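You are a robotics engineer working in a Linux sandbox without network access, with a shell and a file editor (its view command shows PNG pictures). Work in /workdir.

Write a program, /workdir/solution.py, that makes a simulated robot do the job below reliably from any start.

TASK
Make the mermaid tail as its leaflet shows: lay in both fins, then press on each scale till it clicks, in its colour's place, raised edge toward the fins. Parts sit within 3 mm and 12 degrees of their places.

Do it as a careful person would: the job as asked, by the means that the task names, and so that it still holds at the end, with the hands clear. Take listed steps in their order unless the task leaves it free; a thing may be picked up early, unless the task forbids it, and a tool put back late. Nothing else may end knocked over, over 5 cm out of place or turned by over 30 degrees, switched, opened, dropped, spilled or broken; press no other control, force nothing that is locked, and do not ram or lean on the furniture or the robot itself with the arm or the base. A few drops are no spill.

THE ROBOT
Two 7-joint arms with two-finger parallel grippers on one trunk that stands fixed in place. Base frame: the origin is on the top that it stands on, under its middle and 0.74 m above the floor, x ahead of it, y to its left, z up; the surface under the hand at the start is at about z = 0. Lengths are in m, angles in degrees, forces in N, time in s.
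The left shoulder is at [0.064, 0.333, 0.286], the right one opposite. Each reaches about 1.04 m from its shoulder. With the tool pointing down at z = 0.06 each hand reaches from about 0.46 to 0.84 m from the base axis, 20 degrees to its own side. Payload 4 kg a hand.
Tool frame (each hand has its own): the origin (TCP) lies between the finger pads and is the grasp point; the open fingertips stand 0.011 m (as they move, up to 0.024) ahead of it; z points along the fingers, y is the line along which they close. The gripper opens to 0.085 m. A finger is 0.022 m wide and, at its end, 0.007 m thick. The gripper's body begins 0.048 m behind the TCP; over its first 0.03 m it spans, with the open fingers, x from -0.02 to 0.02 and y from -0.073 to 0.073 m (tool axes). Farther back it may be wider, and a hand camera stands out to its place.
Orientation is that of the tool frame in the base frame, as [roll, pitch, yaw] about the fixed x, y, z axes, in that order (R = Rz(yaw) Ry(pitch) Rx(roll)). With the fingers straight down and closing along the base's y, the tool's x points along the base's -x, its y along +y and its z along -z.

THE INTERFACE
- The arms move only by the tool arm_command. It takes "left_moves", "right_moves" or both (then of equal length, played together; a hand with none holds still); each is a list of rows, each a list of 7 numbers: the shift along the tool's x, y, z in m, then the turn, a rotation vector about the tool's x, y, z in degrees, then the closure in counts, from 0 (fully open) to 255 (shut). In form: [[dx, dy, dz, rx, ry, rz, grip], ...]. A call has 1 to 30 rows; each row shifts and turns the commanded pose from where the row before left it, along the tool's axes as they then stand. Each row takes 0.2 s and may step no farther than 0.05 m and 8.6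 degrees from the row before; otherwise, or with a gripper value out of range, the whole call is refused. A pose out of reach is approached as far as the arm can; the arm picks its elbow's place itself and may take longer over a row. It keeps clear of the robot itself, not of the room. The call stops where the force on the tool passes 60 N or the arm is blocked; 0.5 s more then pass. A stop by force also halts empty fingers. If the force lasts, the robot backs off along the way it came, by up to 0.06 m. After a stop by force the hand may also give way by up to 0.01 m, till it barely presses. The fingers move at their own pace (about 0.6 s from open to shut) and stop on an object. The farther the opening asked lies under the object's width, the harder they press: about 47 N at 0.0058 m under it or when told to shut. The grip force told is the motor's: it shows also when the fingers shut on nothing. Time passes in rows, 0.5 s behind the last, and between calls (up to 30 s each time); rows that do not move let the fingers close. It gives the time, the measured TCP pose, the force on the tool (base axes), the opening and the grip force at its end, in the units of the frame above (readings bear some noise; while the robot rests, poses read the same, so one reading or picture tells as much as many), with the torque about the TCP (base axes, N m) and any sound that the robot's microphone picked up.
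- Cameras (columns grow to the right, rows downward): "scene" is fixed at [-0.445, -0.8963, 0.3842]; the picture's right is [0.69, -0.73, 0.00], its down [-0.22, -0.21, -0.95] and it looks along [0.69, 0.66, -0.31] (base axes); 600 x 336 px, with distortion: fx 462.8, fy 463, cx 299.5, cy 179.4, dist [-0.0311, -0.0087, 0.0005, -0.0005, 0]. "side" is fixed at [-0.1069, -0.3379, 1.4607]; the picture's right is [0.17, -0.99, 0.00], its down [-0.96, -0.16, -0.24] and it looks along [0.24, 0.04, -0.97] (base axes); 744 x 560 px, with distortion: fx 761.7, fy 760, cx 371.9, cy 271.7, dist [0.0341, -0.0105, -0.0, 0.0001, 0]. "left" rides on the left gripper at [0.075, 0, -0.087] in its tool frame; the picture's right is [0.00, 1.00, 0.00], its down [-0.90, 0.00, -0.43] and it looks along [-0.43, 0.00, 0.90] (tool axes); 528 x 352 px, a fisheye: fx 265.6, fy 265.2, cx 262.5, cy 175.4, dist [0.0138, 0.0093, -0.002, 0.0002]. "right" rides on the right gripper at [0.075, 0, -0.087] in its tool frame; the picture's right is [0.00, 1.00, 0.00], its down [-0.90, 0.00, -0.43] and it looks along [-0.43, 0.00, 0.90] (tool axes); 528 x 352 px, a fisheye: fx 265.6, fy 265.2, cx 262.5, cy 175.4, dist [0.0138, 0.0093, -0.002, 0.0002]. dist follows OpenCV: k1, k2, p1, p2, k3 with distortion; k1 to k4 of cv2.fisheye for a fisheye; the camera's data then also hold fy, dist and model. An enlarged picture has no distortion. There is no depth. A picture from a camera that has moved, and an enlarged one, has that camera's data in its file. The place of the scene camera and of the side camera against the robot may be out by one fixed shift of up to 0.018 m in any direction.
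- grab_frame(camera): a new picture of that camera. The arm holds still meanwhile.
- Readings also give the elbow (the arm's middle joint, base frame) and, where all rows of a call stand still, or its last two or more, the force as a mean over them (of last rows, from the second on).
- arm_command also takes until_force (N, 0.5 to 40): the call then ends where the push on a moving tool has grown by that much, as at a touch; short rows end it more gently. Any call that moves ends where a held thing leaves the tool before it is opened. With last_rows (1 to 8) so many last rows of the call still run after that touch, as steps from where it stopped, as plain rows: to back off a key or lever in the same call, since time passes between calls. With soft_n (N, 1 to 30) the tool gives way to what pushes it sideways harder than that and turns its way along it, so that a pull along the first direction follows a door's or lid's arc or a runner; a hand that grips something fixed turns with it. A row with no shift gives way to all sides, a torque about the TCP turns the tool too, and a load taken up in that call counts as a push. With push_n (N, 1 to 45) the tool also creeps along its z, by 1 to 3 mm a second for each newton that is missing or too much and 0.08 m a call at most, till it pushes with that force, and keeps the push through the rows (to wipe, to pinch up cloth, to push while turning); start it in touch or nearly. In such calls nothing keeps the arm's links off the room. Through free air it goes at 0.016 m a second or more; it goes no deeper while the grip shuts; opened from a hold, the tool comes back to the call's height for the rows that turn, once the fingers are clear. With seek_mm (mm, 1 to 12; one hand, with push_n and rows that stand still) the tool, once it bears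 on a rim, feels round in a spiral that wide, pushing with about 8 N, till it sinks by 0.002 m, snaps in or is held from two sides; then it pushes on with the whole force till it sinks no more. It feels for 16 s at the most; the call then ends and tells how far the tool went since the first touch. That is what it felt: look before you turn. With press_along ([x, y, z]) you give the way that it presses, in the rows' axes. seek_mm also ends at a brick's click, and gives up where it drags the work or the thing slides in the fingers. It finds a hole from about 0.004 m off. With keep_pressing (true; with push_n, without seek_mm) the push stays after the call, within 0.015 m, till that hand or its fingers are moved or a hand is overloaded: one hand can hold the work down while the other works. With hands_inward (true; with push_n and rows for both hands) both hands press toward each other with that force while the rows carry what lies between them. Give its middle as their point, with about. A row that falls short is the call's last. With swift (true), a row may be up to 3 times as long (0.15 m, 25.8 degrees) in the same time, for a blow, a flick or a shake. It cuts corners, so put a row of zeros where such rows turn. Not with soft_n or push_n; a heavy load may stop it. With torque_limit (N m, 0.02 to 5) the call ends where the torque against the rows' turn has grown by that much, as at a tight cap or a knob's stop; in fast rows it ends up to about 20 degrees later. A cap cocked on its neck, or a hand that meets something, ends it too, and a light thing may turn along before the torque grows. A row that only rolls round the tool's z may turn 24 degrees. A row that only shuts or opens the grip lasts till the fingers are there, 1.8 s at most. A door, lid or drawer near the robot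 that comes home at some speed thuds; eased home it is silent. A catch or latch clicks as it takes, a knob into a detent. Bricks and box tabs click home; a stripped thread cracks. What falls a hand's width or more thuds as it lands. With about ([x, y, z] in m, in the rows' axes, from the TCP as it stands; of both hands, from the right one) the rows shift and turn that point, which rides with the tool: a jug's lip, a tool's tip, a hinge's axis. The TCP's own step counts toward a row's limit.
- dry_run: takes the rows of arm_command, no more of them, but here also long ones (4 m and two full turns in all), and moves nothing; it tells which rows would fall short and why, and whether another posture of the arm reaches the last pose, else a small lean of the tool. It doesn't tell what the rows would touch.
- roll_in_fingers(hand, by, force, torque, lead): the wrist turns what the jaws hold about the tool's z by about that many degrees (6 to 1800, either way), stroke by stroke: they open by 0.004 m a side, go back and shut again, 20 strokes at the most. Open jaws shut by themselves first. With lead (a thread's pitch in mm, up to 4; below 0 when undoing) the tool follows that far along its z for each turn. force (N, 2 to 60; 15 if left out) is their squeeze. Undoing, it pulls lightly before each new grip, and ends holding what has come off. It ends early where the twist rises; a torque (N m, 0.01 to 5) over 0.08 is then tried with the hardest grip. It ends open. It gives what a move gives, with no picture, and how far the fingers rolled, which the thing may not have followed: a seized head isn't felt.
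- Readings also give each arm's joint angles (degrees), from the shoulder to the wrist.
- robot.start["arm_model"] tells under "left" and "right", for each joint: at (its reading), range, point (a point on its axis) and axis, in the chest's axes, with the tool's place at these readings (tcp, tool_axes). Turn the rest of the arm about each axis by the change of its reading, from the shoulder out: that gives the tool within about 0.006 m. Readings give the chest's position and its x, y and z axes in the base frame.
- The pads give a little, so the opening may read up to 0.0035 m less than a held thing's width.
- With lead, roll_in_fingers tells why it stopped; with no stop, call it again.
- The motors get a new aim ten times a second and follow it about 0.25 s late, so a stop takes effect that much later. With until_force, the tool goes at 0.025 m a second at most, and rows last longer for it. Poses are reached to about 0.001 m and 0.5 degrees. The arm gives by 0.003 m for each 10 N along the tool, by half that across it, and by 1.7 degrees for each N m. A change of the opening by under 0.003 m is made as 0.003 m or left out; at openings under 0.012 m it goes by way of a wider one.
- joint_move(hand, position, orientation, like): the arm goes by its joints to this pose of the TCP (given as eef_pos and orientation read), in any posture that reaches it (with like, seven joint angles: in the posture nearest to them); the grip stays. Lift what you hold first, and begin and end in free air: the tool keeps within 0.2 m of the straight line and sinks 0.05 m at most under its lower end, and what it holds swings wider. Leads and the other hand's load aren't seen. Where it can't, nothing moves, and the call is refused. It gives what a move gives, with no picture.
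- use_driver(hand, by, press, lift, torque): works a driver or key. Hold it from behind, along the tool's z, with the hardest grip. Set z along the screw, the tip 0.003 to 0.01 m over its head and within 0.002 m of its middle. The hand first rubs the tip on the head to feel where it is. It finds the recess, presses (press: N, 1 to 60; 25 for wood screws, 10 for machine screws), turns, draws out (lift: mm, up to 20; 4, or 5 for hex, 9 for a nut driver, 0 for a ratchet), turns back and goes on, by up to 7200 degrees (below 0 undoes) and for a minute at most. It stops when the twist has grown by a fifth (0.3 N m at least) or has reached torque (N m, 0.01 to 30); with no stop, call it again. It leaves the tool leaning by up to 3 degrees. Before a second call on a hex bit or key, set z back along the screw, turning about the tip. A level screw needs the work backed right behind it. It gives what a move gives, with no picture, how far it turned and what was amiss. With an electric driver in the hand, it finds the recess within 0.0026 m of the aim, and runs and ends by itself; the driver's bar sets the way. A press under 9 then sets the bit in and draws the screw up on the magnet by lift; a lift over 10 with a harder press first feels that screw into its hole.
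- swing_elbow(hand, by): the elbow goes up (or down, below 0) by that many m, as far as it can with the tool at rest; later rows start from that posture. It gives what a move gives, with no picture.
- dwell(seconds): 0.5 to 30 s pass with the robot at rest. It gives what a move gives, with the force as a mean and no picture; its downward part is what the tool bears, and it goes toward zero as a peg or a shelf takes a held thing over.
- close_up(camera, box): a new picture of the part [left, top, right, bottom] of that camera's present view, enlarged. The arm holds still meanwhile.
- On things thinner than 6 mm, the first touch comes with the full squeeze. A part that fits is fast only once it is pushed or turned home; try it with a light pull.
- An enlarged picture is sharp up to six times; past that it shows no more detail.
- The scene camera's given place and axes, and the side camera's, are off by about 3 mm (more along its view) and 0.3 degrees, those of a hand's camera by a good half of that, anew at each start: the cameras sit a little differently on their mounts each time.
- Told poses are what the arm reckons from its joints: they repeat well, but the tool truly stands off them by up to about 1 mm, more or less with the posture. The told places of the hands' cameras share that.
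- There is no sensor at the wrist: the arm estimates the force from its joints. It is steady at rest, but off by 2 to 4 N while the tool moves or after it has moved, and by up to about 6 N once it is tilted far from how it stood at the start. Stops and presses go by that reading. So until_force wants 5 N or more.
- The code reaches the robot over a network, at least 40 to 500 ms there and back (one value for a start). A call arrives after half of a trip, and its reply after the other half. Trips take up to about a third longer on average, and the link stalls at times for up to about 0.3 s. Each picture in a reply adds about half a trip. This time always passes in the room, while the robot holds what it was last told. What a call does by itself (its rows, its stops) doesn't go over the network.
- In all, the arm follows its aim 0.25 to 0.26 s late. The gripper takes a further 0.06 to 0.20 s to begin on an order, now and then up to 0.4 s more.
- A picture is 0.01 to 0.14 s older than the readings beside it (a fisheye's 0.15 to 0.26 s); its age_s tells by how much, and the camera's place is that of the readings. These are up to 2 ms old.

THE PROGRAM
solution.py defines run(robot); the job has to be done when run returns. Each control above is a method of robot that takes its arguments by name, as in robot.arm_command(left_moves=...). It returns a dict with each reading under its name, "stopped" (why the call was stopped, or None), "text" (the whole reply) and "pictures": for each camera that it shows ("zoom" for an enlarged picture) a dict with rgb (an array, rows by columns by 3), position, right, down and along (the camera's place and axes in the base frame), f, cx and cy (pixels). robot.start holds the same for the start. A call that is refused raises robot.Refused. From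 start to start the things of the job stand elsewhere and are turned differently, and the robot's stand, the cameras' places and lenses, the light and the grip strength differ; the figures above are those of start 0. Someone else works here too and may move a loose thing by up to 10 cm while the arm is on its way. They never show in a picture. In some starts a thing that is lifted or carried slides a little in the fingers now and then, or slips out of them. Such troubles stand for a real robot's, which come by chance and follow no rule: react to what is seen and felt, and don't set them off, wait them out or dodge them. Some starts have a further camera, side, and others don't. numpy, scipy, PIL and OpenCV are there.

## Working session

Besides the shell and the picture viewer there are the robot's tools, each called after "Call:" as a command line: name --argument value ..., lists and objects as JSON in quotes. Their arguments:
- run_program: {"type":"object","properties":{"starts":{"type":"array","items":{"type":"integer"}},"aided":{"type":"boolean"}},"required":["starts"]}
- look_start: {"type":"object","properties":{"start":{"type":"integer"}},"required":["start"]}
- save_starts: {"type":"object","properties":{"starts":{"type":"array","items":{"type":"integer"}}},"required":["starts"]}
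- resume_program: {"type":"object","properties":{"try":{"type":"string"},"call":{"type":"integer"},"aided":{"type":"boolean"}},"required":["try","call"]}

Start 0 reads:
t: 0.0
left_eef_pos: [0.3735, -0.0471, 0.3465]
left_orientation: [180.0, 0.0, 180.0]
left_ft_force: [0.0, 0.0, 0.0]
left_ft_torque: [0.0, 0.0, 0.0]
left_width: 0.0852
left_finger_force: 0.0
left_joint angles: [49.9, 24.7, -0.3, 67.5, 0.1, 87.7, 129.8]
left_elbow: [0.1771, 0.1989, 0.668]
right_eef_pos: [0.3597, -0.5142, 0.3378]
right_orientation: [-180.0, 0.1, 180.0]
right_ft_force: [0.0, 0.0, 0.0]
right_ft_torque: [0.0, 0.0, 0.0]
right_width: 0.0852
right_finger_force: 0.1
right_joint angles: [-3.6, 5.7, 31.6, 95.5, -3.0, 79.6, -144.3]
right_elbow: [0.1039, -0.339, 0.7041]
chest position: [-0.0001, 0.0001, 0.2856]
chest axes: [[1.0, -0.0004, 0.0], [0.0004, 1.0, 0.0], [0.0, 0.0, 1.0]]
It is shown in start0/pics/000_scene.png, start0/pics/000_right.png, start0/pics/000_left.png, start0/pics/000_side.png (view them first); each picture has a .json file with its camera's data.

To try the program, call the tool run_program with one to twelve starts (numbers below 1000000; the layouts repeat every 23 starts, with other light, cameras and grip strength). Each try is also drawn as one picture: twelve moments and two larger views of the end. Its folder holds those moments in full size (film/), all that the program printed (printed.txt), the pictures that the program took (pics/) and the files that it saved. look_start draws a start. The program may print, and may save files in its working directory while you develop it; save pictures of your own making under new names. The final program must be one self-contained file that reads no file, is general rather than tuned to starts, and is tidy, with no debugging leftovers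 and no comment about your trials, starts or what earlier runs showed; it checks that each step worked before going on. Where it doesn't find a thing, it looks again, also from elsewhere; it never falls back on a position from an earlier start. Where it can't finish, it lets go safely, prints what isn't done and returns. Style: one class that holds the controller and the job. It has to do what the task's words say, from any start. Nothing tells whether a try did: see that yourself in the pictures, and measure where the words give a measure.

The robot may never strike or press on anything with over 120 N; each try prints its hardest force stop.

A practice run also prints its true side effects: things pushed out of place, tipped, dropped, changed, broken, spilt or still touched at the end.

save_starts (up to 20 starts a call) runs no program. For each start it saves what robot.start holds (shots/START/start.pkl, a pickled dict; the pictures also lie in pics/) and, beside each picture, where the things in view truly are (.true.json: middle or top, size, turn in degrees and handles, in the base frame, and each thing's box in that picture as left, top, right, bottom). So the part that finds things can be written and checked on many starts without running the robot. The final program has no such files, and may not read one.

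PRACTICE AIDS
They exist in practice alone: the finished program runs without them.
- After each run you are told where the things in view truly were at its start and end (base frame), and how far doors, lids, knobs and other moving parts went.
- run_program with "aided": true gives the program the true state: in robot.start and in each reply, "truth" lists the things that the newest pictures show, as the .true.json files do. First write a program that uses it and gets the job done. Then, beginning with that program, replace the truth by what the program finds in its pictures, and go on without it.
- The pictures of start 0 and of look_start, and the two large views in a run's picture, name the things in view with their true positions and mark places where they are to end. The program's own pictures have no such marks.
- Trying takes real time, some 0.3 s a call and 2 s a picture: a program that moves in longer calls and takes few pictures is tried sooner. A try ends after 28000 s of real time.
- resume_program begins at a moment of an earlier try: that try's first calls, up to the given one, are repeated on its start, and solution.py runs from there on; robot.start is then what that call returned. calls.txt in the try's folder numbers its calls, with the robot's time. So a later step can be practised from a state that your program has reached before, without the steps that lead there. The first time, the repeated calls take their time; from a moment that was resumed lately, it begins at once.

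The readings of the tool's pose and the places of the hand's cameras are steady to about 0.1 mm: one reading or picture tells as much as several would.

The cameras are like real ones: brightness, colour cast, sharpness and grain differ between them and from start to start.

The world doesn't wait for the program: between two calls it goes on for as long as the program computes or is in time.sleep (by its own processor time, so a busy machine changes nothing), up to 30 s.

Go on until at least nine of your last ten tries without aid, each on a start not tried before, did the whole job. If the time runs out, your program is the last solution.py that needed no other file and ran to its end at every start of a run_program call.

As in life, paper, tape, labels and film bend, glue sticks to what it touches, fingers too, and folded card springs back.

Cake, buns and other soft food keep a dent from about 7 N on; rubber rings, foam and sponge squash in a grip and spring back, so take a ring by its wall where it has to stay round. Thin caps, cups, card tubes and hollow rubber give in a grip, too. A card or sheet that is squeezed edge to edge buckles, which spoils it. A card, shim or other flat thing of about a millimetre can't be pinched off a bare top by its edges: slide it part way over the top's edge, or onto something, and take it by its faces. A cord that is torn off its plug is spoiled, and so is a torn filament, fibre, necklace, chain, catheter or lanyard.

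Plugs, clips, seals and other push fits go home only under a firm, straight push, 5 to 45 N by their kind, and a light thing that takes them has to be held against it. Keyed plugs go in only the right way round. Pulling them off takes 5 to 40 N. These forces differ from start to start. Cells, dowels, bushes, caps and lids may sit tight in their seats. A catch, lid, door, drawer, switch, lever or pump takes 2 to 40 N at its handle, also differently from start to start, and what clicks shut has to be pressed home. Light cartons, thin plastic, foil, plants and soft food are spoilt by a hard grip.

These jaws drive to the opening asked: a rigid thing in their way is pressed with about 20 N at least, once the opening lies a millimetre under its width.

```bash
cd /workdir && ls -laR . | head -50 && cat start0/pics/*.json; nproc; free -g; python3 -c "import cv2, numpy, scipy; print(cv2.__version__, numpy.__version__, scipy.__version__)"; python3 --version
```

```text
.:
total 16
drwxr-xr-x  4 agent agent 4096 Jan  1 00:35 .
drwxr-xr-x 22 root  root  4096 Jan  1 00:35 ..
drwxr-xr-x  2 agent agent 4096 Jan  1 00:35 pics
drwxr-xr-x  3 agent agent 4096 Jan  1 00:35 start0

./pics:
total 8
drwxr-xr-x 2 agent agent 4096 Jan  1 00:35 .
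drwxr-xr-x 4 agent agent 4096 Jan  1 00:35 ..

./start0:
total 12
drwxr-xr-x 3 agent agent 4096 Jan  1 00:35 .
drwxr-xr-x 4 agent agent 4096 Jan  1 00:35 ..
drwxr-xr-x 2 agent agent 4096 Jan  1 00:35 pics

./start0/pics:
total 1320
drwxr-xr-x 2 agent agent   4096 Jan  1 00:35 .
drwxr-xr-x 3 agent agent   4096 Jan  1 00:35 ..
-rw-r--r-- 1 agent agent    269 Jan  1  1970 000_left.json
-rw-r--r-- 1 agent agent 251324 Jan  1  1970 000_left.png
-rw-r--r-- 1 agent agent    273 Jan  1  1970 000_right.json
-rw-r--r-- 1 agent agent 246294 Jan  1  1970 000_right.png
-rw-r--r-- 1 agent agent    277 Jan  1  1970 000_scene.json
-rw-r--r-- 1 agent agent 289346 Jan  1  1970 000_scene.png
-rw-r--r-- 1 agent agent    276 Jan  1  1970 000_side.json
-rw-r--r-- 1 agent agent 529142 Jan  1  1970 000_side.png
{"position": [0.2975, -0.0472, 0.4346], "right": [0.0014, 1.0, -0.0025], "down": [0.9028, -0.0002, 0.43], "along": [0.43, -0.0028, -0.9028], "f": 265.6, "cx": 262.5, "cy": 175.4, "fy": 265.2, "dist": [0.0138, 0.0093, -0.002, 0.0002], "model": "fisheye", "age_s": 0.239}{"position": [0.2847, -0.5132, 0.4255], "right": [-0.0003, 1.0, -0.0026], "down": [0.9027, 0.0014, 0.4304], "along": [0.4304, -0.0022, -0.9027], "f": 265.6, "cx": 262.5, "cy": 175.4, "fy": 265.2, "dist": [0.0138, 0.0093, -0.002, 0.0002], "model": "fisheye", "age_s": 0.161}{"position": [-0.445, -0.8963, 0.3842], "right": [0.688, -0.7257, 0.0], "down": [-0.2217, -0.2102, -0.9522], "along": [0.691, 0.6551, -0.3056], "f": 462.8, "cx": 299.5, "cy": 179.4, "fy": 463.0, "dist": [-0.0311, -0.0087, 0.0005, -0.0005, 0], "model": "radial", "age_s": 0.027}{"position": [-0.1069, -0.3379, 1.4607], "right": [0.1651, -0.9863, 0.0], "down": [-0.9576, -0.1603, -0.2394], "along": [0.2361, 0.0395, -0.9709], "f": 761.7, "cx": 371.9, "cy": 271.7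, "fy": 760.0, "dist": [0.0341, -0.0105, -0.0, 0.0001, 0], "model": "radial", "age_s": 0.029}2
               total        used        free      shared  buff/cache   available
Mem:               3           0           3           0           0           3
Swap:              0           0           0
4.12.0 2.3.5 1.16.1
Python 3.13.15
```

View /workdir/start0/pics/000_scene.png

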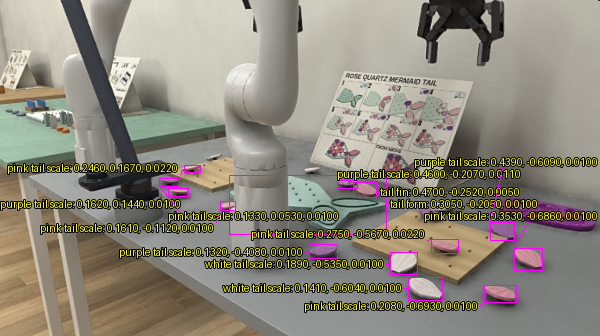

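View /workdir/start0/pics/000_right.png

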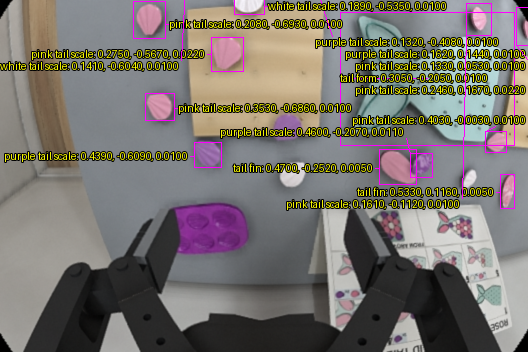

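View /workdir/start0/pics/000_left.png

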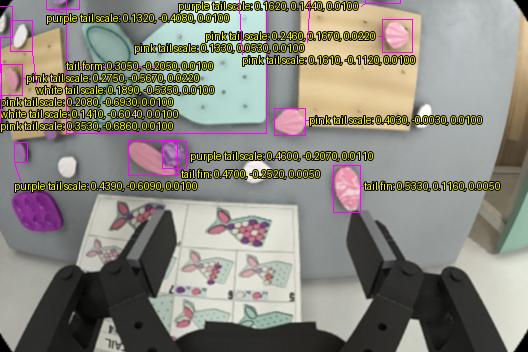

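View /workdir/start0/pics/000_side.png

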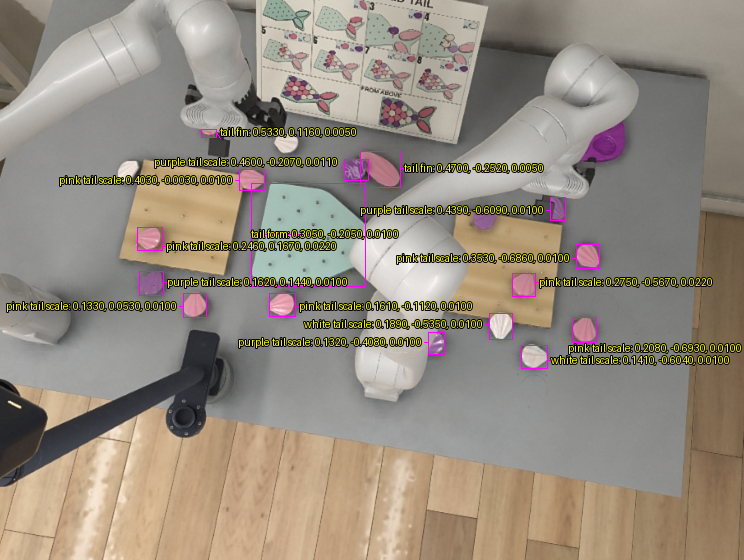

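Call:
save_starts --starts '[0,1,2,3,4,5,6,7,8,9,10,11]'

```text
shots/0: start.pkl, pics/000_scene.true.json, pics/000_right.true.json, pics/000_left.true.json, pics/000_side.true.json
shots/1: start.pkl, pics/000_scene.true.json, pics/000_right.true.json, pics/000_left.true.json, pics/000_side.true.json
shots/2: start.pkl, pics/000_scene.true.json, pics/000_right.true.json, pics/000_left.true.json, pics/000_side.true.json
shots/3: start.pkl, pics/000_scene.true.json, pics/000_right.true.json, pics/000_left.true.json, pics/000_side.true.json
shots/4: start.pkl, pics/000_scene.true.json, pics/000_right.true.json, pics/000_left.true.json, pics/000_side.true.json
shots/5: start.pkl, pics/000_scene.true.json, pics/000_right.true.json, pics/000_left.true.json, pics/000_side.true.json
shots/6: start.pkl, pics/000_scene.true.json, pics/000_right.true.json, pics/000_left.true.json, pics/000_side.true.json
shots/7: start.pkl, pics/000_scene.true.json, pics/000_right.true.json, pics/000_left.true.json, pics/000_side.true.json
shots/8: start.pkl, pics/000_scene.true.json, pics/000_right.true.json, pics/000_left.true.json, pics/000_side.true.json
shots/9: start.pkl, pics/000_scene.true.json, pics/000_right.true.json, pics/000_left.true.json, pics/000_side.true.json
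shots/10: start.pkl, pics/000_scene.true.json, pics/000_right.true.json, pics/000_left.true.json, pics/000_side.true.json
shots/11: start.pkl, pics/000_scene.true.json, pics/000_right.true.json, pics/000_left.true.json, pics/000_side.true.json
```

```bash
cd /workdir && ls -R shots/0 && python3 -c "
import json,pickle
for c in ['side','left','right','scene']:
    d=json.load(open(f'shots/0/pics/000_{c}.true.json'))
    print(c)
    for t in (d if isinstance(d,list) else [d]): print('  ',t)
s=pickle.load(open('shots/0/start.pkl','rb'))
for k,v in s.items():
    if k!='pictures': print(k, v)
for k,v in s['pictures'].items(): print(k, {a:(b if a!='rgb' else b.shape) for a,b in v.items()})
"
```

```text
shots/0:
pics
start.pkl

shots/0/pics:
000_left.json
000_left.png
000_left.true.json
000_right.json
000_right.png
000_right.true.json
000_scene.json
000_scene.png
000_scene.true.json
000_side.json
000_side.png
000_side.true.json
side
   {'time_s': 0.0, 'things': [{'name': 'tail form', 'centre': [0.305, -0.205, 0.01], 'size': [0.326, 0.202, 0.02], 'yaw': -90.0, 'tilt': 0, 'foot_top_z': [0.0, 0.02], 'box': [251, 183, 365, 286]}, {'name': 'tail fin', 'centre': [0.533, 0.116, 0.005], 'size': [0.1, 0.047, 0.011], 'yaw': 21.0, 'tilt': 0, 'foot_top_z': [0.0, 0.011], 'box': [201, 129, 216, 137]}, {'name': 'tail fin', 'centre': [0.47, -0.252, 0.005], 'size': [0.1, 0.047, 0.011], 'yaw': 57.0, 'tilt': 0, 'foot_top_z': [0.0, 0.011], 'box': [360, 151, 400, 187]}, {'name': 'purple tail scale', 'centre': [0.46, -0.207, 0.011], 'size': [0.049, 0.044, 0.019], 'yaw': 140.0, 'tilt': 14, 'foot_top_z': [-0.005, 0.028], 'box': [344, 159, 368, 180]}, {'name': 'pink tail scale', 'centre': [0.208, -0.693, 0.01], 'size': [0.049, 0.044, 0.019], 'yaw': 170.0, 'tilt': 0, 'foot_top_z': [0.0, 0.019], 'box':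 [572, 317, 596, 342]}, {'name': 'pink tail scale', 'centre': [0.246, 0.167, 0.022], 'size': [0.049, 0.044, 0.019], 'yaw': -89.0, 'tilt': 0, 'foot_top_z': [0.012, 0.031], 'box': [137, 227, 162, 250]}, {'name': 'purple tail scale', 'centre': [0.162, 0.144, 0.01], 'size': [0.049, 0.044, 0.019], 'yaw': 172.0, 'tilt': 0, 'foot_top_z': [0.0, 0.019], 'box': [139, 271, 163, 295]}, {'name': 'pink tail scale', 'centre': [0.275, -0.567, 0.022], 'size': [0.049, 0.044, 0.019], 'yaw': 159.0, 'tilt': 0, 'foot_top_z': [0.012, 0.031], 'box': [512, 273, 535, 296]}, {'name': 'white tail scale', 'centre': [0.141, -0.604, 0.01], 'size': [0.049, 0.044, 0.019], 'yaw': 99.0, 'tilt': 0, 'foot_top_z': [0.0, 0.019], 'box': [521, 345, 547, 368]}, {'name': 'pink tail scale', 'centre': [0.353, -0.686, 0.01], 'size': [0.049, 0.044, 0.019], 'yaw': 60.0, 'tilt': 0, 'foot_top_z': [0.0, 0.019], 'box': [576, 244, 599, 268]}, {'name': 'purple tail scale', 'centre': [0.132, -0.408, 0.01], 'size': [0.049, 0.044, 0.019], 'yaw': -59.0, 'tilt': 0, 'foot_top_z': [0.0, 0.019], 'box': [428, 332, 444, 354]}, {'name': 'pink tail scale', 'centre': [0.403, -0.003, 0.01], 'size': [0.049, 0.044, 0.019], 'yaw': 106.0, 'tilt': 3, 'foot_top_z': [-0.001, 0.021], 'box': [239, 169, 264, 190]}, {'name': 'pink tail scale', 'centre': [0.133, 0.053, 0.01], 'size': [0.049, 0.044, 0.019], 'yaw': -168.0, 'tilt': 0, 'foot_top_z': [0.0, 0.019], 'box': [183, 293, 206, 317]}, {'name': 'purple tail scale', 'centre': [0.439, -0.609, 0.01], 'size': [0.049, 0.044, 0.019], 'yaw': 57.0, 'tilt': 0, 'foot_top_z': [0.0, 0.019], 'box': [550, 197, 565, 220]}, {'name': 'white tail scale', 'centre': [0.189, -0.535, 0.01], 'size': [0.049, 0.044, 0.019], 'yaw': 5.0, 'tilt': 4, 'foot_top_z': [-0.002, 0.022], 'box': [489, 313, 512, 339]}, {'name': 'pink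 tail scale', 'centre': [0.161, -0.112, 0.01], 'size': [0.049, 0.044, 0.019], 'yaw': -73.0, 'tilt': 0, 'foot_top_z': [0.0, 0.019], 'box': [269, 293, 295, 316]}]}
left
   {'time_s': 0.0, 'things': [{'name': 'tail form', 'centre': [0.305, -0.205, 0.01], 'size': [0.326, 0.202, 0.02], 'yaw': -90.0, 'tilt': 0, 'foot_top_z': [0.0, 0.02], 'box': [66, -1, 266, 133]}, {'name': 'tail fin', 'centre': [0.533, 0.116, 0.005], 'size': [0.1, 0.047, 0.011], 'yaw': 21.0, 'tilt': 0, 'foot_top_z': [0.0, 0.011], 'box': [333, 165, 360, 212]}, {'name': 'tail fin', 'centre': [0.47, -0.252, 0.005], 'size': [0.1, 0.047, 0.011], 'yaw': 57.0, 'tilt': 0, 'foot_top_z': [0.0, 0.011], 'box': [128, 140, 177, 175]}, {'name': 'purple tail scale', 'centre': [0.46, -0.207, 0.011], 'size': [0.049, 0.044, 0.019], 'yaw': 140.0, 'tilt': 14, 'foot_top_z': [-0.005, 0.028], 'box': [162, 141, 186, 168]}, {'name': 'pink tail scale', 'centre': [0.208, -0.693, 0.01], 'size': [0.049, 0.044, 0.019], 'yaw': 170.0, 'tilt': 0, 'foot_top_z': [0.0, 0.019], 'box': [-28, 44, -7, 76]}, {'name': 'pink tail scale', 'centre': [0.246, 0.167, 0.022], 'size': [0.049, 0.044, 0.019], 'yaw': -89.0, 'tilt': 0, 'foot_top_z': [0.012, 0.031], 'box': [382, 19, 412, 52]}, {'name': 'purple tail scale', 'centre': [0.162, 0.144, 0.01], 'size': [0.049, 0.044, 0.019], 'yaw': 172.0, 'tilt': 0, 'foot_top_z': [0.0, 0.019], 'box': [365, -33, 400, 3]}, {'name': 'pink tail scale', 'centre': [0.275, -0.567, 0.022], 'size': [0.049, 0.044, 0.019], 'yaw': 159.0, 'tilt': 0, 'foot_top_z': [0.012, 0.031], 'box': [1, 64, 22, 95]}, {'name': 'white tail scale', 'centre': [0.141, -0.604, 0.01], 'size': [0.049, 0.044, 0.019], 'yaw': 99.0, 'tilt': 0, 'foot_top_z': [0.0, 0.019], 'box': [-9, 6, 12, 37]}, {'name': 'pink tail scale', 'centre': [0.353, -0.686, 0.01], 'size':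 [0.049, 0.044, 0.019], 'yaw': 60.0, 'tilt': 0, 'foot_top_z': [0.0, 0.019], 'box': [-12, 109, 0, 130]}, {'name': 'purple tail scale', 'centre': [0.132, -0.408, 0.01], 'size': [0.049, 0.044, 0.019], 'yaw': -59.0, 'tilt': 0, 'foot_top_z': [0.0, 0.019], 'box': [46, -24, 79, 9]}, {'name': 'pink tail scale', 'centre': [0.403, -0.003, 0.01], 'size': [0.049, 0.044, 0.019], 'yaw': 106.0, 'tilt': 3, 'foot_top_z': [-0.001, 0.021], 'box': [274, 108, 305, 135]}, {'name': 'pink tail scale', 'centre': [0.133, 0.053, 0.01], 'size': [0.049, 0.044, 0.019], 'yaw': -168.0, 'tilt': 0, 'foot_top_z': [0.0, 0.019], 'box': [311, -56, 346, -22]}, {'name': 'purple tail scale', 'centre': [0.439, -0.609, 0.01], 'size': [0.049, 0.044, 0.019], 'yaw': 57.0, 'tilt': 0, 'foot_top_z': [0.0, 0.019], 'box': [14, 142, 27, 162]}, {'name': 'white tail scale', 'centre': [0.189, -0.535, 0.01], 'size': [0.049, 0.044, 0.019], 'yaw': 5.0, 'tilt': 4, 'foot_top_z': [-0.002, 0.022], 'box': [10, 20, 32, 51]}, {'name': 'pink tail scale', 'centre': [0.161, -0.112, 0.01], 'size': [0.049, 0.044, 0.019], 'yaw': -73.0, 'tilt': 0, 'foot_top_z': [0.0, 0.019], 'box': [202, -39, 238, -11]}]}
right
   {'time_s': 0.0, 'things': [{'name': 'tail form', 'centre': [0.305, -0.205, 0.01], 'size': [0.326, 0.202, 0.02], 'yaw': -90.0, 'tilt': 0, 'foot_top_z': [0.0, 0.02], 'box': [340, 12, 514, 145]}, {'name': 'tail fin', 'centre': [0.533, 0.116, 0.005], 'size': [0.1, 0.047, 0.011], 'yaw': 21.0, 'tilt': 0, 'foot_top_z': [0.0, 0.011], 'box': [500, 174, 514, 208]}, {'name': 'tail fin', 'centre': [0.47, -0.252, 0.005], 'size': [0.1, 0.047, 0.011], 'yaw': 57.0, 'tilt': 0, 'foot_top_z': [0.0, 0.011], 'box': [379, 149, 416, 184]}, {'name': 'purple tail scale', 'centre': [0.46, -0.207, 0.011], 'size': [0.049, 0.044, 0.019], 'yaw': 140.0, 'tilt':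 14, 'foot_top_z': [-0.005, 0.028], 'box': [410, 153, 432, 177]}, {'name': 'pink tail scale', 'centre': [0.208, -0.693, 0.01], 'size': [0.049, 0.044, 0.019], 'yaw': 170.0, 'tilt': 0, 'foot_top_z': [0.0, 0.019], 'box': [133, 1, 165, 38]}, {'name': 'pink tail scale', 'centre': [0.246, 0.167, 0.022], 'size': [0.049, 0.044, 0.019], 'yaw': -89.0, 'tilt': 0, 'foot_top_z': [0.012, 0.031], 'box': [545, 73, 558, 98]}, {'name': 'purple tail scale', 'centre': [0.162, 0.144, 0.01], 'size': [0.049, 0.044, 0.019], 'yaw': 172.0, 'tilt': 0, 'foot_top_z': [0.0, 0.019], 'box': [536, 31, 560, 66]}, {'name': 'pink tail scale', 'centre': [0.275, -0.567, 0.022], 'size': [0.049, 0.044, 0.019], 'yaw': 159.0, 'tilt': 0, 'foot_top_z': [0.012, 0.031], 'box': [211, 37, 243, 71]}, {'name': 'white tail scale', 'centre': [0.141, -0.604, 0.01], 'size': [0.049, 0.044, 0.019], 'yaw': 99.0, 'tilt': 0, 'foot_top_z': [0.0, 0.019], 'box': [185, -42, 220, -13]}, {'name': 'pink tail scale', 'centre': [0.353, -0.686, 0.01], 'size': [0.049, 0.044, 0.019], 'yaw': 60.0, 'tilt': 0, 'foot_top_z': [0.0, 0.019], 'box': [145, 93, 174, 120]}, {'name': 'purple tail scale', 'centre': [0.132, -0.408, 0.01], 'size': [0.049, 0.044, 0.019], 'yaw': -59.0, 'tilt': 0, 'foot_top_z': [0.0, 0.019], 'box': [315, -45, 350, -16]}, {'name': 'pink tail scale', 'centre': [0.403, -0.003, 0.01], 'size': [0.049, 0.044, 0.019], 'yaw': 106.0, 'tilt': 3, 'foot_top_z': [-0.001, 0.021], 'box': [485, 131, 506, 152]}, {'name': 'pink tail scale', 'centre': [0.133, 0.053, 0.01], 'size': [0.049, 0.044, 0.019], 'yaw': -168.0, 'tilt': 0, 'foot_top_z': [0.0, 0.019], 'box': [516, 7, 543, 45]}, {'name': 'purple tail scale', 'centre': [0.439, -0.609, 0.01], 'size': [0.049, 0.044, 0.019], 'yaw': 57.0, 'tilt': 0, 'foot_top_z': [0.0, 0.019], 'box': [194, 142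, 221, 167]}, {'name': 'white tail scale', 'centre': [0.189, -0.535, 0.01], 'size': [0.049, 0.044, 0.019], 'yaw': 5.0, 'tilt': 4, 'foot_top_z': [-0.002, 0.022], 'box': [234, -16, 264, 14]}, {'name': 'pink tail scale', 'centre': [0.161, -0.112, 0.01], 'size': [0.049, 0.044, 0.019], 'yaw': -73.0, 'tilt': 0, 'foot_top_z': [0.0, 0.019], 'box': [466, 3, 491, 35]}]}
scene
   {'time_s': 0.0, 'things': [{'name': 'tail form', 'centre': [0.305, -0.205, 0.01], 'size': [0.326, 0.202, 0.02], 'yaw': -90.0, 'tilt': 0, 'foot_top_z': [0.0, 0.02], 'box': [229, 175, 386, 234]}, {'name': 'tail fin', 'centre': [0.533, 0.116, 0.005], 'size': [0.1, 0.047, 0.011], 'yaw': 21.0, 'tilt': 0, 'foot_top_z': [0.0, 0.011]}, {'name': 'tail fin', 'centre': [0.47, -0.252, 0.005], 'size': [0.1, 0.047, 0.011], 'yaw': 57.0, 'tilt': 0, 'foot_top_z': [0.0, 0.011], 'box': [353, 182, 376, 197]}, {'name': 'purple tail scale', 'centre': [0.46, -0.207, 0.011], 'size': [0.049, 0.044, 0.019], 'yaw': 140.0, 'tilt': 14, 'foot_top_z': [-0.005, 0.028], 'box': [337, 180, 357, 188]}, {'name': 'pink tail scale', 'centre': [0.208, -0.693, 0.01], 'size': [0.049, 0.044, 0.019], 'yaw': 170.0, 'tilt': 0, 'foot_top_z': [0.0, 0.019], 'box': [484, 285, 516, 302]}, {'name': 'pink tail scale', 'centre': [0.246, 0.167, 0.022], 'size': [0.049, 0.044, 0.019], 'yaw': -89.0, 'tilt': 0, 'foot_top_z': [0.012, 0.031], 'box': [184, 165, 200, 172]}, {'name': 'purple tail scale', 'centre': [0.162, 0.144, 0.01], 'size': [0.049, 0.044, 0.019], 'yaw': 172.0, 'tilt': 0, 'foot_top_z': [0.0, 0.019], 'box': [159, 178, 179, 186]}, {'name': 'pink tail scale', 'centre': [0.275, -0.567, 0.022], 'size': [0.049, 0.044, 0.019], 'yaw': 159.0, 'tilt': 0, 'foot_top_z': [0.012, 0.031], 'box': [431, 239, 458, 253]}, {'name': 'white tail scale', 'centre': [0.141,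 -0.604, 0.01], 'size': [0.049, 0.044, 0.019], 'yaw': 99.0, 'tilt': 0, 'foot_top_z': [0.0, 0.019], 'box': [408, 277, 442, 300]}, {'name': 'pink tail scale', 'centre': [0.353, -0.686, 0.01], 'size': [0.049, 0.044, 0.019], 'yaw': 60.0, 'tilt': 0, 'foot_top_z': [0.0, 0.019], 'box': [514, 248, 542, 270]}, {'name': 'purple tail scale', 'centre': [0.132, -0.408, 0.01], 'size': [0.049, 0.044, 0.019], 'yaw': -59.0, 'tilt': 0, 'foot_top_z': [0.0, 0.019], 'box': [309, 244, 337, 258]}, {'name': 'pink tail scale', 'centre': [0.403, -0.003, 0.01], 'size': [0.049, 0.044, 0.019], 'yaw': 106.0, 'tilt': 3, 'foot_top_z': [-0.001, 0.021]}, {'name': 'pink tail scale', 'centre': [0.133, 0.053, 0.01], 'size': [0.049, 0.044, 0.019], 'yaw': -168.0, 'tilt': 0, 'foot_top_z': [0.0, 0.019], 'box': [168, 188, 188, 196]}, {'name': 'purple tail scale', 'centre': [0.439, -0.609, 0.01], 'size': [0.049, 0.044, 0.019], 'yaw': 57.0, 'tilt': 0, 'foot_top_z': [0.0, 0.019], 'box': [490, 222, 514, 240]}, {'name': 'white tail scale', 'centre': [0.189, -0.535, 0.01], 'size': [0.049, 0.044, 0.019], 'yaw': 5.0, 'tilt': 4, 'foot_top_z': [-0.002, 0.022], 'box': [390, 252, 417, 274]}, {'name': 'pink tail scale', 'centre': [0.161, -0.112, 0.01], 'size': [0.049, 0.044, 0.019], 'yaw': -73.0, 'tilt': 0, 'foot_top_z': [0.0, 0.019], 'box': [220, 201, 235, 210]}]}
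stopped None
text t: 0.0
left_eef_pos: [0.3735, -0.0471, 0.3465]
left_orientation: [180.0, 0.0, 180.0]
left_ft_force: [0.0, 0.0, 0.0]
left_ft_torque: [0.0, 0.0, 0.0]
left_width: 0.0852
left_finger_force: 0.0
left_joint angles: [49.9, 24.7, -0.3, 67.5, 0.1, 87.7, 129.8]
left_elbow: [0.1771, 0.1989, 0.668]
right_eef_pos: [0.3597, -0.5142, 0.3378]
right_orientation: [-180.0, 0.1, 180.0]
right_ft_force: [0.0, 0.0, 0.0]
right_ft_torque: [0.0, 0.0, 0.0]
right_width: 0.0852
right_finger_force: 0.1
right_joint angles: [-3.6, 5.7, 31.6, 95.5, -3.0, 79.6, -144.3]
right_elbow: [0.1039, -0.339, 0.7041]
chest position: [-0.0001, 0.0001, 0.2856]
chest axes: [[1.0, -0.0004, 0.0], [0.0004, 1.0, 0.0], [0.0, 0.0, 1.0]]
t 0.0
left_eef_pos [0.3735, -0.0471, 0.3465]
left_orientation [180.0, 0.0, 180.0]
left_ft_force [0.0, 0.0, 0.0]
left_ft_torque [0.0, 0.0, 0.0]
left_width 0.0852
left_finger_force 0.0
left_joint angles [49.9, 24.7, -0.3, 67.5, 0.1, 87.7, 129.8]
left_elbow [0.1771, 0.1989, 0.668]
right_eef_pos [0.3597, -0.5142, 0.3378]
right_orientation [-180.0, 0.1, 180.0]
right_ft_force [0.0, 0.0, 0.0]
right_ft_torque [0.0, 0.0, 0.0]
right_width 0.0852
right_finger_force 0.1
right_joint angles [-3.6, 5.7, 31.6, 95.5, -3.0, 79.6, -144.3]
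right_elbow [0.1039, -0.339, 0.7041]
chest position [-0.0001, 0.0001, 0.2856]
chest axes [[1.0, -0.0004, 0.0], [0.0004, 1.0, 0.0], [0.0, 0.0, 1.0]]
arm_model {'left': {'at': [49.93, 24.71, -0.28, 67.5, 0.13, 87.75, 129.84], 'range': [[-175.0, 175.0], [-126.0, 126.0], [-175.0, 175.0], [2.0, 145.0], [-175.0, 175.0], [-117.0, 117.0], [-175.0, 175.0]], 'point': [[0.06, 0.33, -0.1283], [0.0641, 0.3335, 0.0], [0.1256, 0.2703, 0.1911], [0.1773, 0.1989, 0.3823], [0.3058, 0.0348, 0.3742], [0.3734, -0.0466, 0.3701], [0.3734, -0.0468, 0.2027]], 'axis': [[0.0, 0.0, -1.0], [0.7652, 0.6438, 0.0], [0.2691, -0.3199, 0.9084], [0.7681, 0.6404, -0.002], [0.6398, -0.7676, -0.0387], [0.7681, 0.6403, 0.0002], [0.0006, -0.0003, -1.0]], 'slides': [False, False, False, False, False, False, False], 'tcp': [0.3735, -0.0468, 0.0606], 'tool_axes': [[-1.0, 0.0004, -0.0006], [0.0004, 1.0, -0.0003], [0.0006, -0.0003, -1.0]]}, 'right': {'at': [-3.6, 5.67, 31.61, 95.55, -3.02, 79.56, -144.3], 'range': [[-175.0, 175.0], [-126.0, 126.0], [-175.0, 175.0], [2.0, 145.0], [-175.0, 175.0], [-117.0, 117.0], [-175.0, 175.0]], 'point': [[0.06, -0.33, -0.1283], [0.0597, -0.3354, 0.0], [0.08, -0.343, 0.2094], [0.1044, -0.3391, 0.4184], [0.2747, -0.4534, 0.3806], [0.3595, -0.5139, 0.3615], [0.3598, -0.5139, 0.1941]], 'axis': [[0.0, 0.0, 1.0], [0.0629, 0.998, 0.0], [-0.0986, 0.0062, -0.9951], [0.5741, 0.8172, -0.0518], [-0.7995, 0.5731, 0.18], [0.5826, 0.8128, 0.0001], [-0.001, 0.0006, 1.0]], 'slides': [False, False, False, False, False, False, False], 'tcp': [0.3599, -0.514, 0.052], 'tool_axes': [[-1.0, -0.0011, -0.001], [-0.0011, 1.0, -0.0006], [0.001, -0.0006, -1.0]]}}
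scene {'position': array([-0.445 , -0.8963,  0.3842]), 'right': array([ 0.688 , -0.7257,  0.    ]), 'down': array([-0.2217, -0.2102, -0.9522]), 'along': array([ 0.691 ,  0.6551, -0.3056]), 'f': 462.8, 'cx': 299.5, 'cy': 179.4, 'fy': 463.0, 'dist': array([-0.0311, -0.0087,  0.0005, -0.0005,  0.    ]), 'model': 'radial', 'age_s': 0.027, 'rgb': (336, 600, 3)}
right {'position': array([ 0.2847, -0.5132,  0.4255]), 'right': array([-3.0e-04,  1.0e+00, -2.6e-03]), 'down': array([0.9027, 0.0014, 0.4304]), 'along': array([ 0.4304, -0.0022, -0.9027]), 'f': 265.6, 'cx': 262.5, 'cy': 175.4, 'fy': 265.2, 'dist': array([ 0.0138,  0.0093, -0.002 ,  0.0002]), 'model': 'fisheye', 'age_s': 0.161, 'rgb': (352, 528, 3)}
left {'position': array([ 0.2975, -0.0472,  0.4346]), 'right': array([ 0.0014,  1.    , -0.0025]), 'down': array([ 9.028e-01, -2.000e-04,  4.300e-01]), 'along': array([ 0.43  , -0.0028, -0.9028]), 'f': 265.6, 'cx': 262.5, 'cy': 175.4, 'fy': 265.2, 'dist': array([ 0.0138,  0.0093, -0.002 ,  0.0002]), 'model': 'fisheye', 'age_s': 0.239, 'rgb': (352, 528, 3)}
side {'position': array([-0.1069, -0.3379,  1.4607]), 'right': array([ 0.1651, -0.9863,  0.    ]), 'down': array([-0.9576, -0.1603, -0.2394]), 'along': array([ 0.2361,  0.0395, -0.9709]), 'f': 761.7, 'cx': 371.9, 'cy': 271.7, 'fy': 760.0, 'dist': array([ 0.0341, -0.0105, -0.    ,  0.0001,  0.    ]), 'model': 'radial', 'age_s': 0.029, 'rgb': (560, 744, 3)}
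```

Call:
save_starts --starts '[12,13,14,15,16,17,18,19,20,21,22]'

```text
shots/12: start.pkl, pics/000_scene.true.json, pics/000_right.true.json, pics/000_left.true.json, pics/000_side.true.json
shots/13: start.pkl, pics/000_scene.true.json, pics/000_right.true.json, pics/000_left.true.json, pics/000_side.true.json
shots/14: start.pkl, pics/000_scene.true.json, pics/000_right.true.json, pics/000_left.true.json, pics/000_side.true.json
shots/15: start.pkl, pics/000_scene.true.json, pics/000_right.true.json, pics/000_left.true.json, pics/000_side.true.json
shots/16: start.pkl, pics/000_scene.true.json, pics/000_right.true.json, pics/000_left.true.json, pics/000_side.true.json
shots/17: start.pkl, pics/000_scene.true.json, pics/000_right.true.json, pics/000_left.true.json, pics/000_side.true.json
shots/18: start.pkl, pics/000_scene.true.json, pics/000_right.true.json, pics/000_left.true.json, pics/000_side.true.json
shots/19: start.pkl, pics/000_scene.true.json, pics/000_right.true.json, pics/000_left.true.json, pics/000_side.true.json
shots/20: start.pkl, pics/000_scene.true.json, pics/000_right.true.json, pics/000_left.true.json, pics/000_side.true.json
shots/21: start.pkl, pics/000_scene.true.json, pics/000_right.true.json, pics/000_left.true.json, pics/000_side.true.json
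shots/22: start.pkl, pics/000_scene.true.json, pics/000_right.true.json, pics/000_left.true.json, pics/000_side.true.json
```

```bash
cd /workdir && mkdir -p dev && cat > dev/mont.py <<'EOF'
import sys, cv2, numpy as np
def mont(files, cols, out, w=None):
    ims=[cv2.imread(f) if isinstance(f,str) else f for f in files]
    if w: ims=[cv2.resize(i,(w,int(i.shape[0]*w/i.shape[1])),interpolation=cv2.INTER_AREA if w<i.shape[1] else cv2.INTER_CUBIC) for i in ims]
    H=max(i.shape[0] for i in ims); W=max(i.shape[1] for i in ims)
    rows=(len(ims)+cols-1)//cols
    M=np.zeros((rows*H,cols*W,3),np.uint8)
    for k,i in enumerate(ims):
        M[k//cols*H:k//cols*H+i.shape[0],k%cols*W:k%cols*W+i.shape[1]]=i
    cv2.imwrite(out,M)
if __name__=='__main__':
    mont(sys.argv[4:],int(sys.argv[2]),sys.argv[1],int(sys.argv[3]) or None)
EOF
python3 dev/mont.py dev/m.png 2 0 shots/{1,2,3,4}/pics/000_side.png
```

```text
(no output)
```

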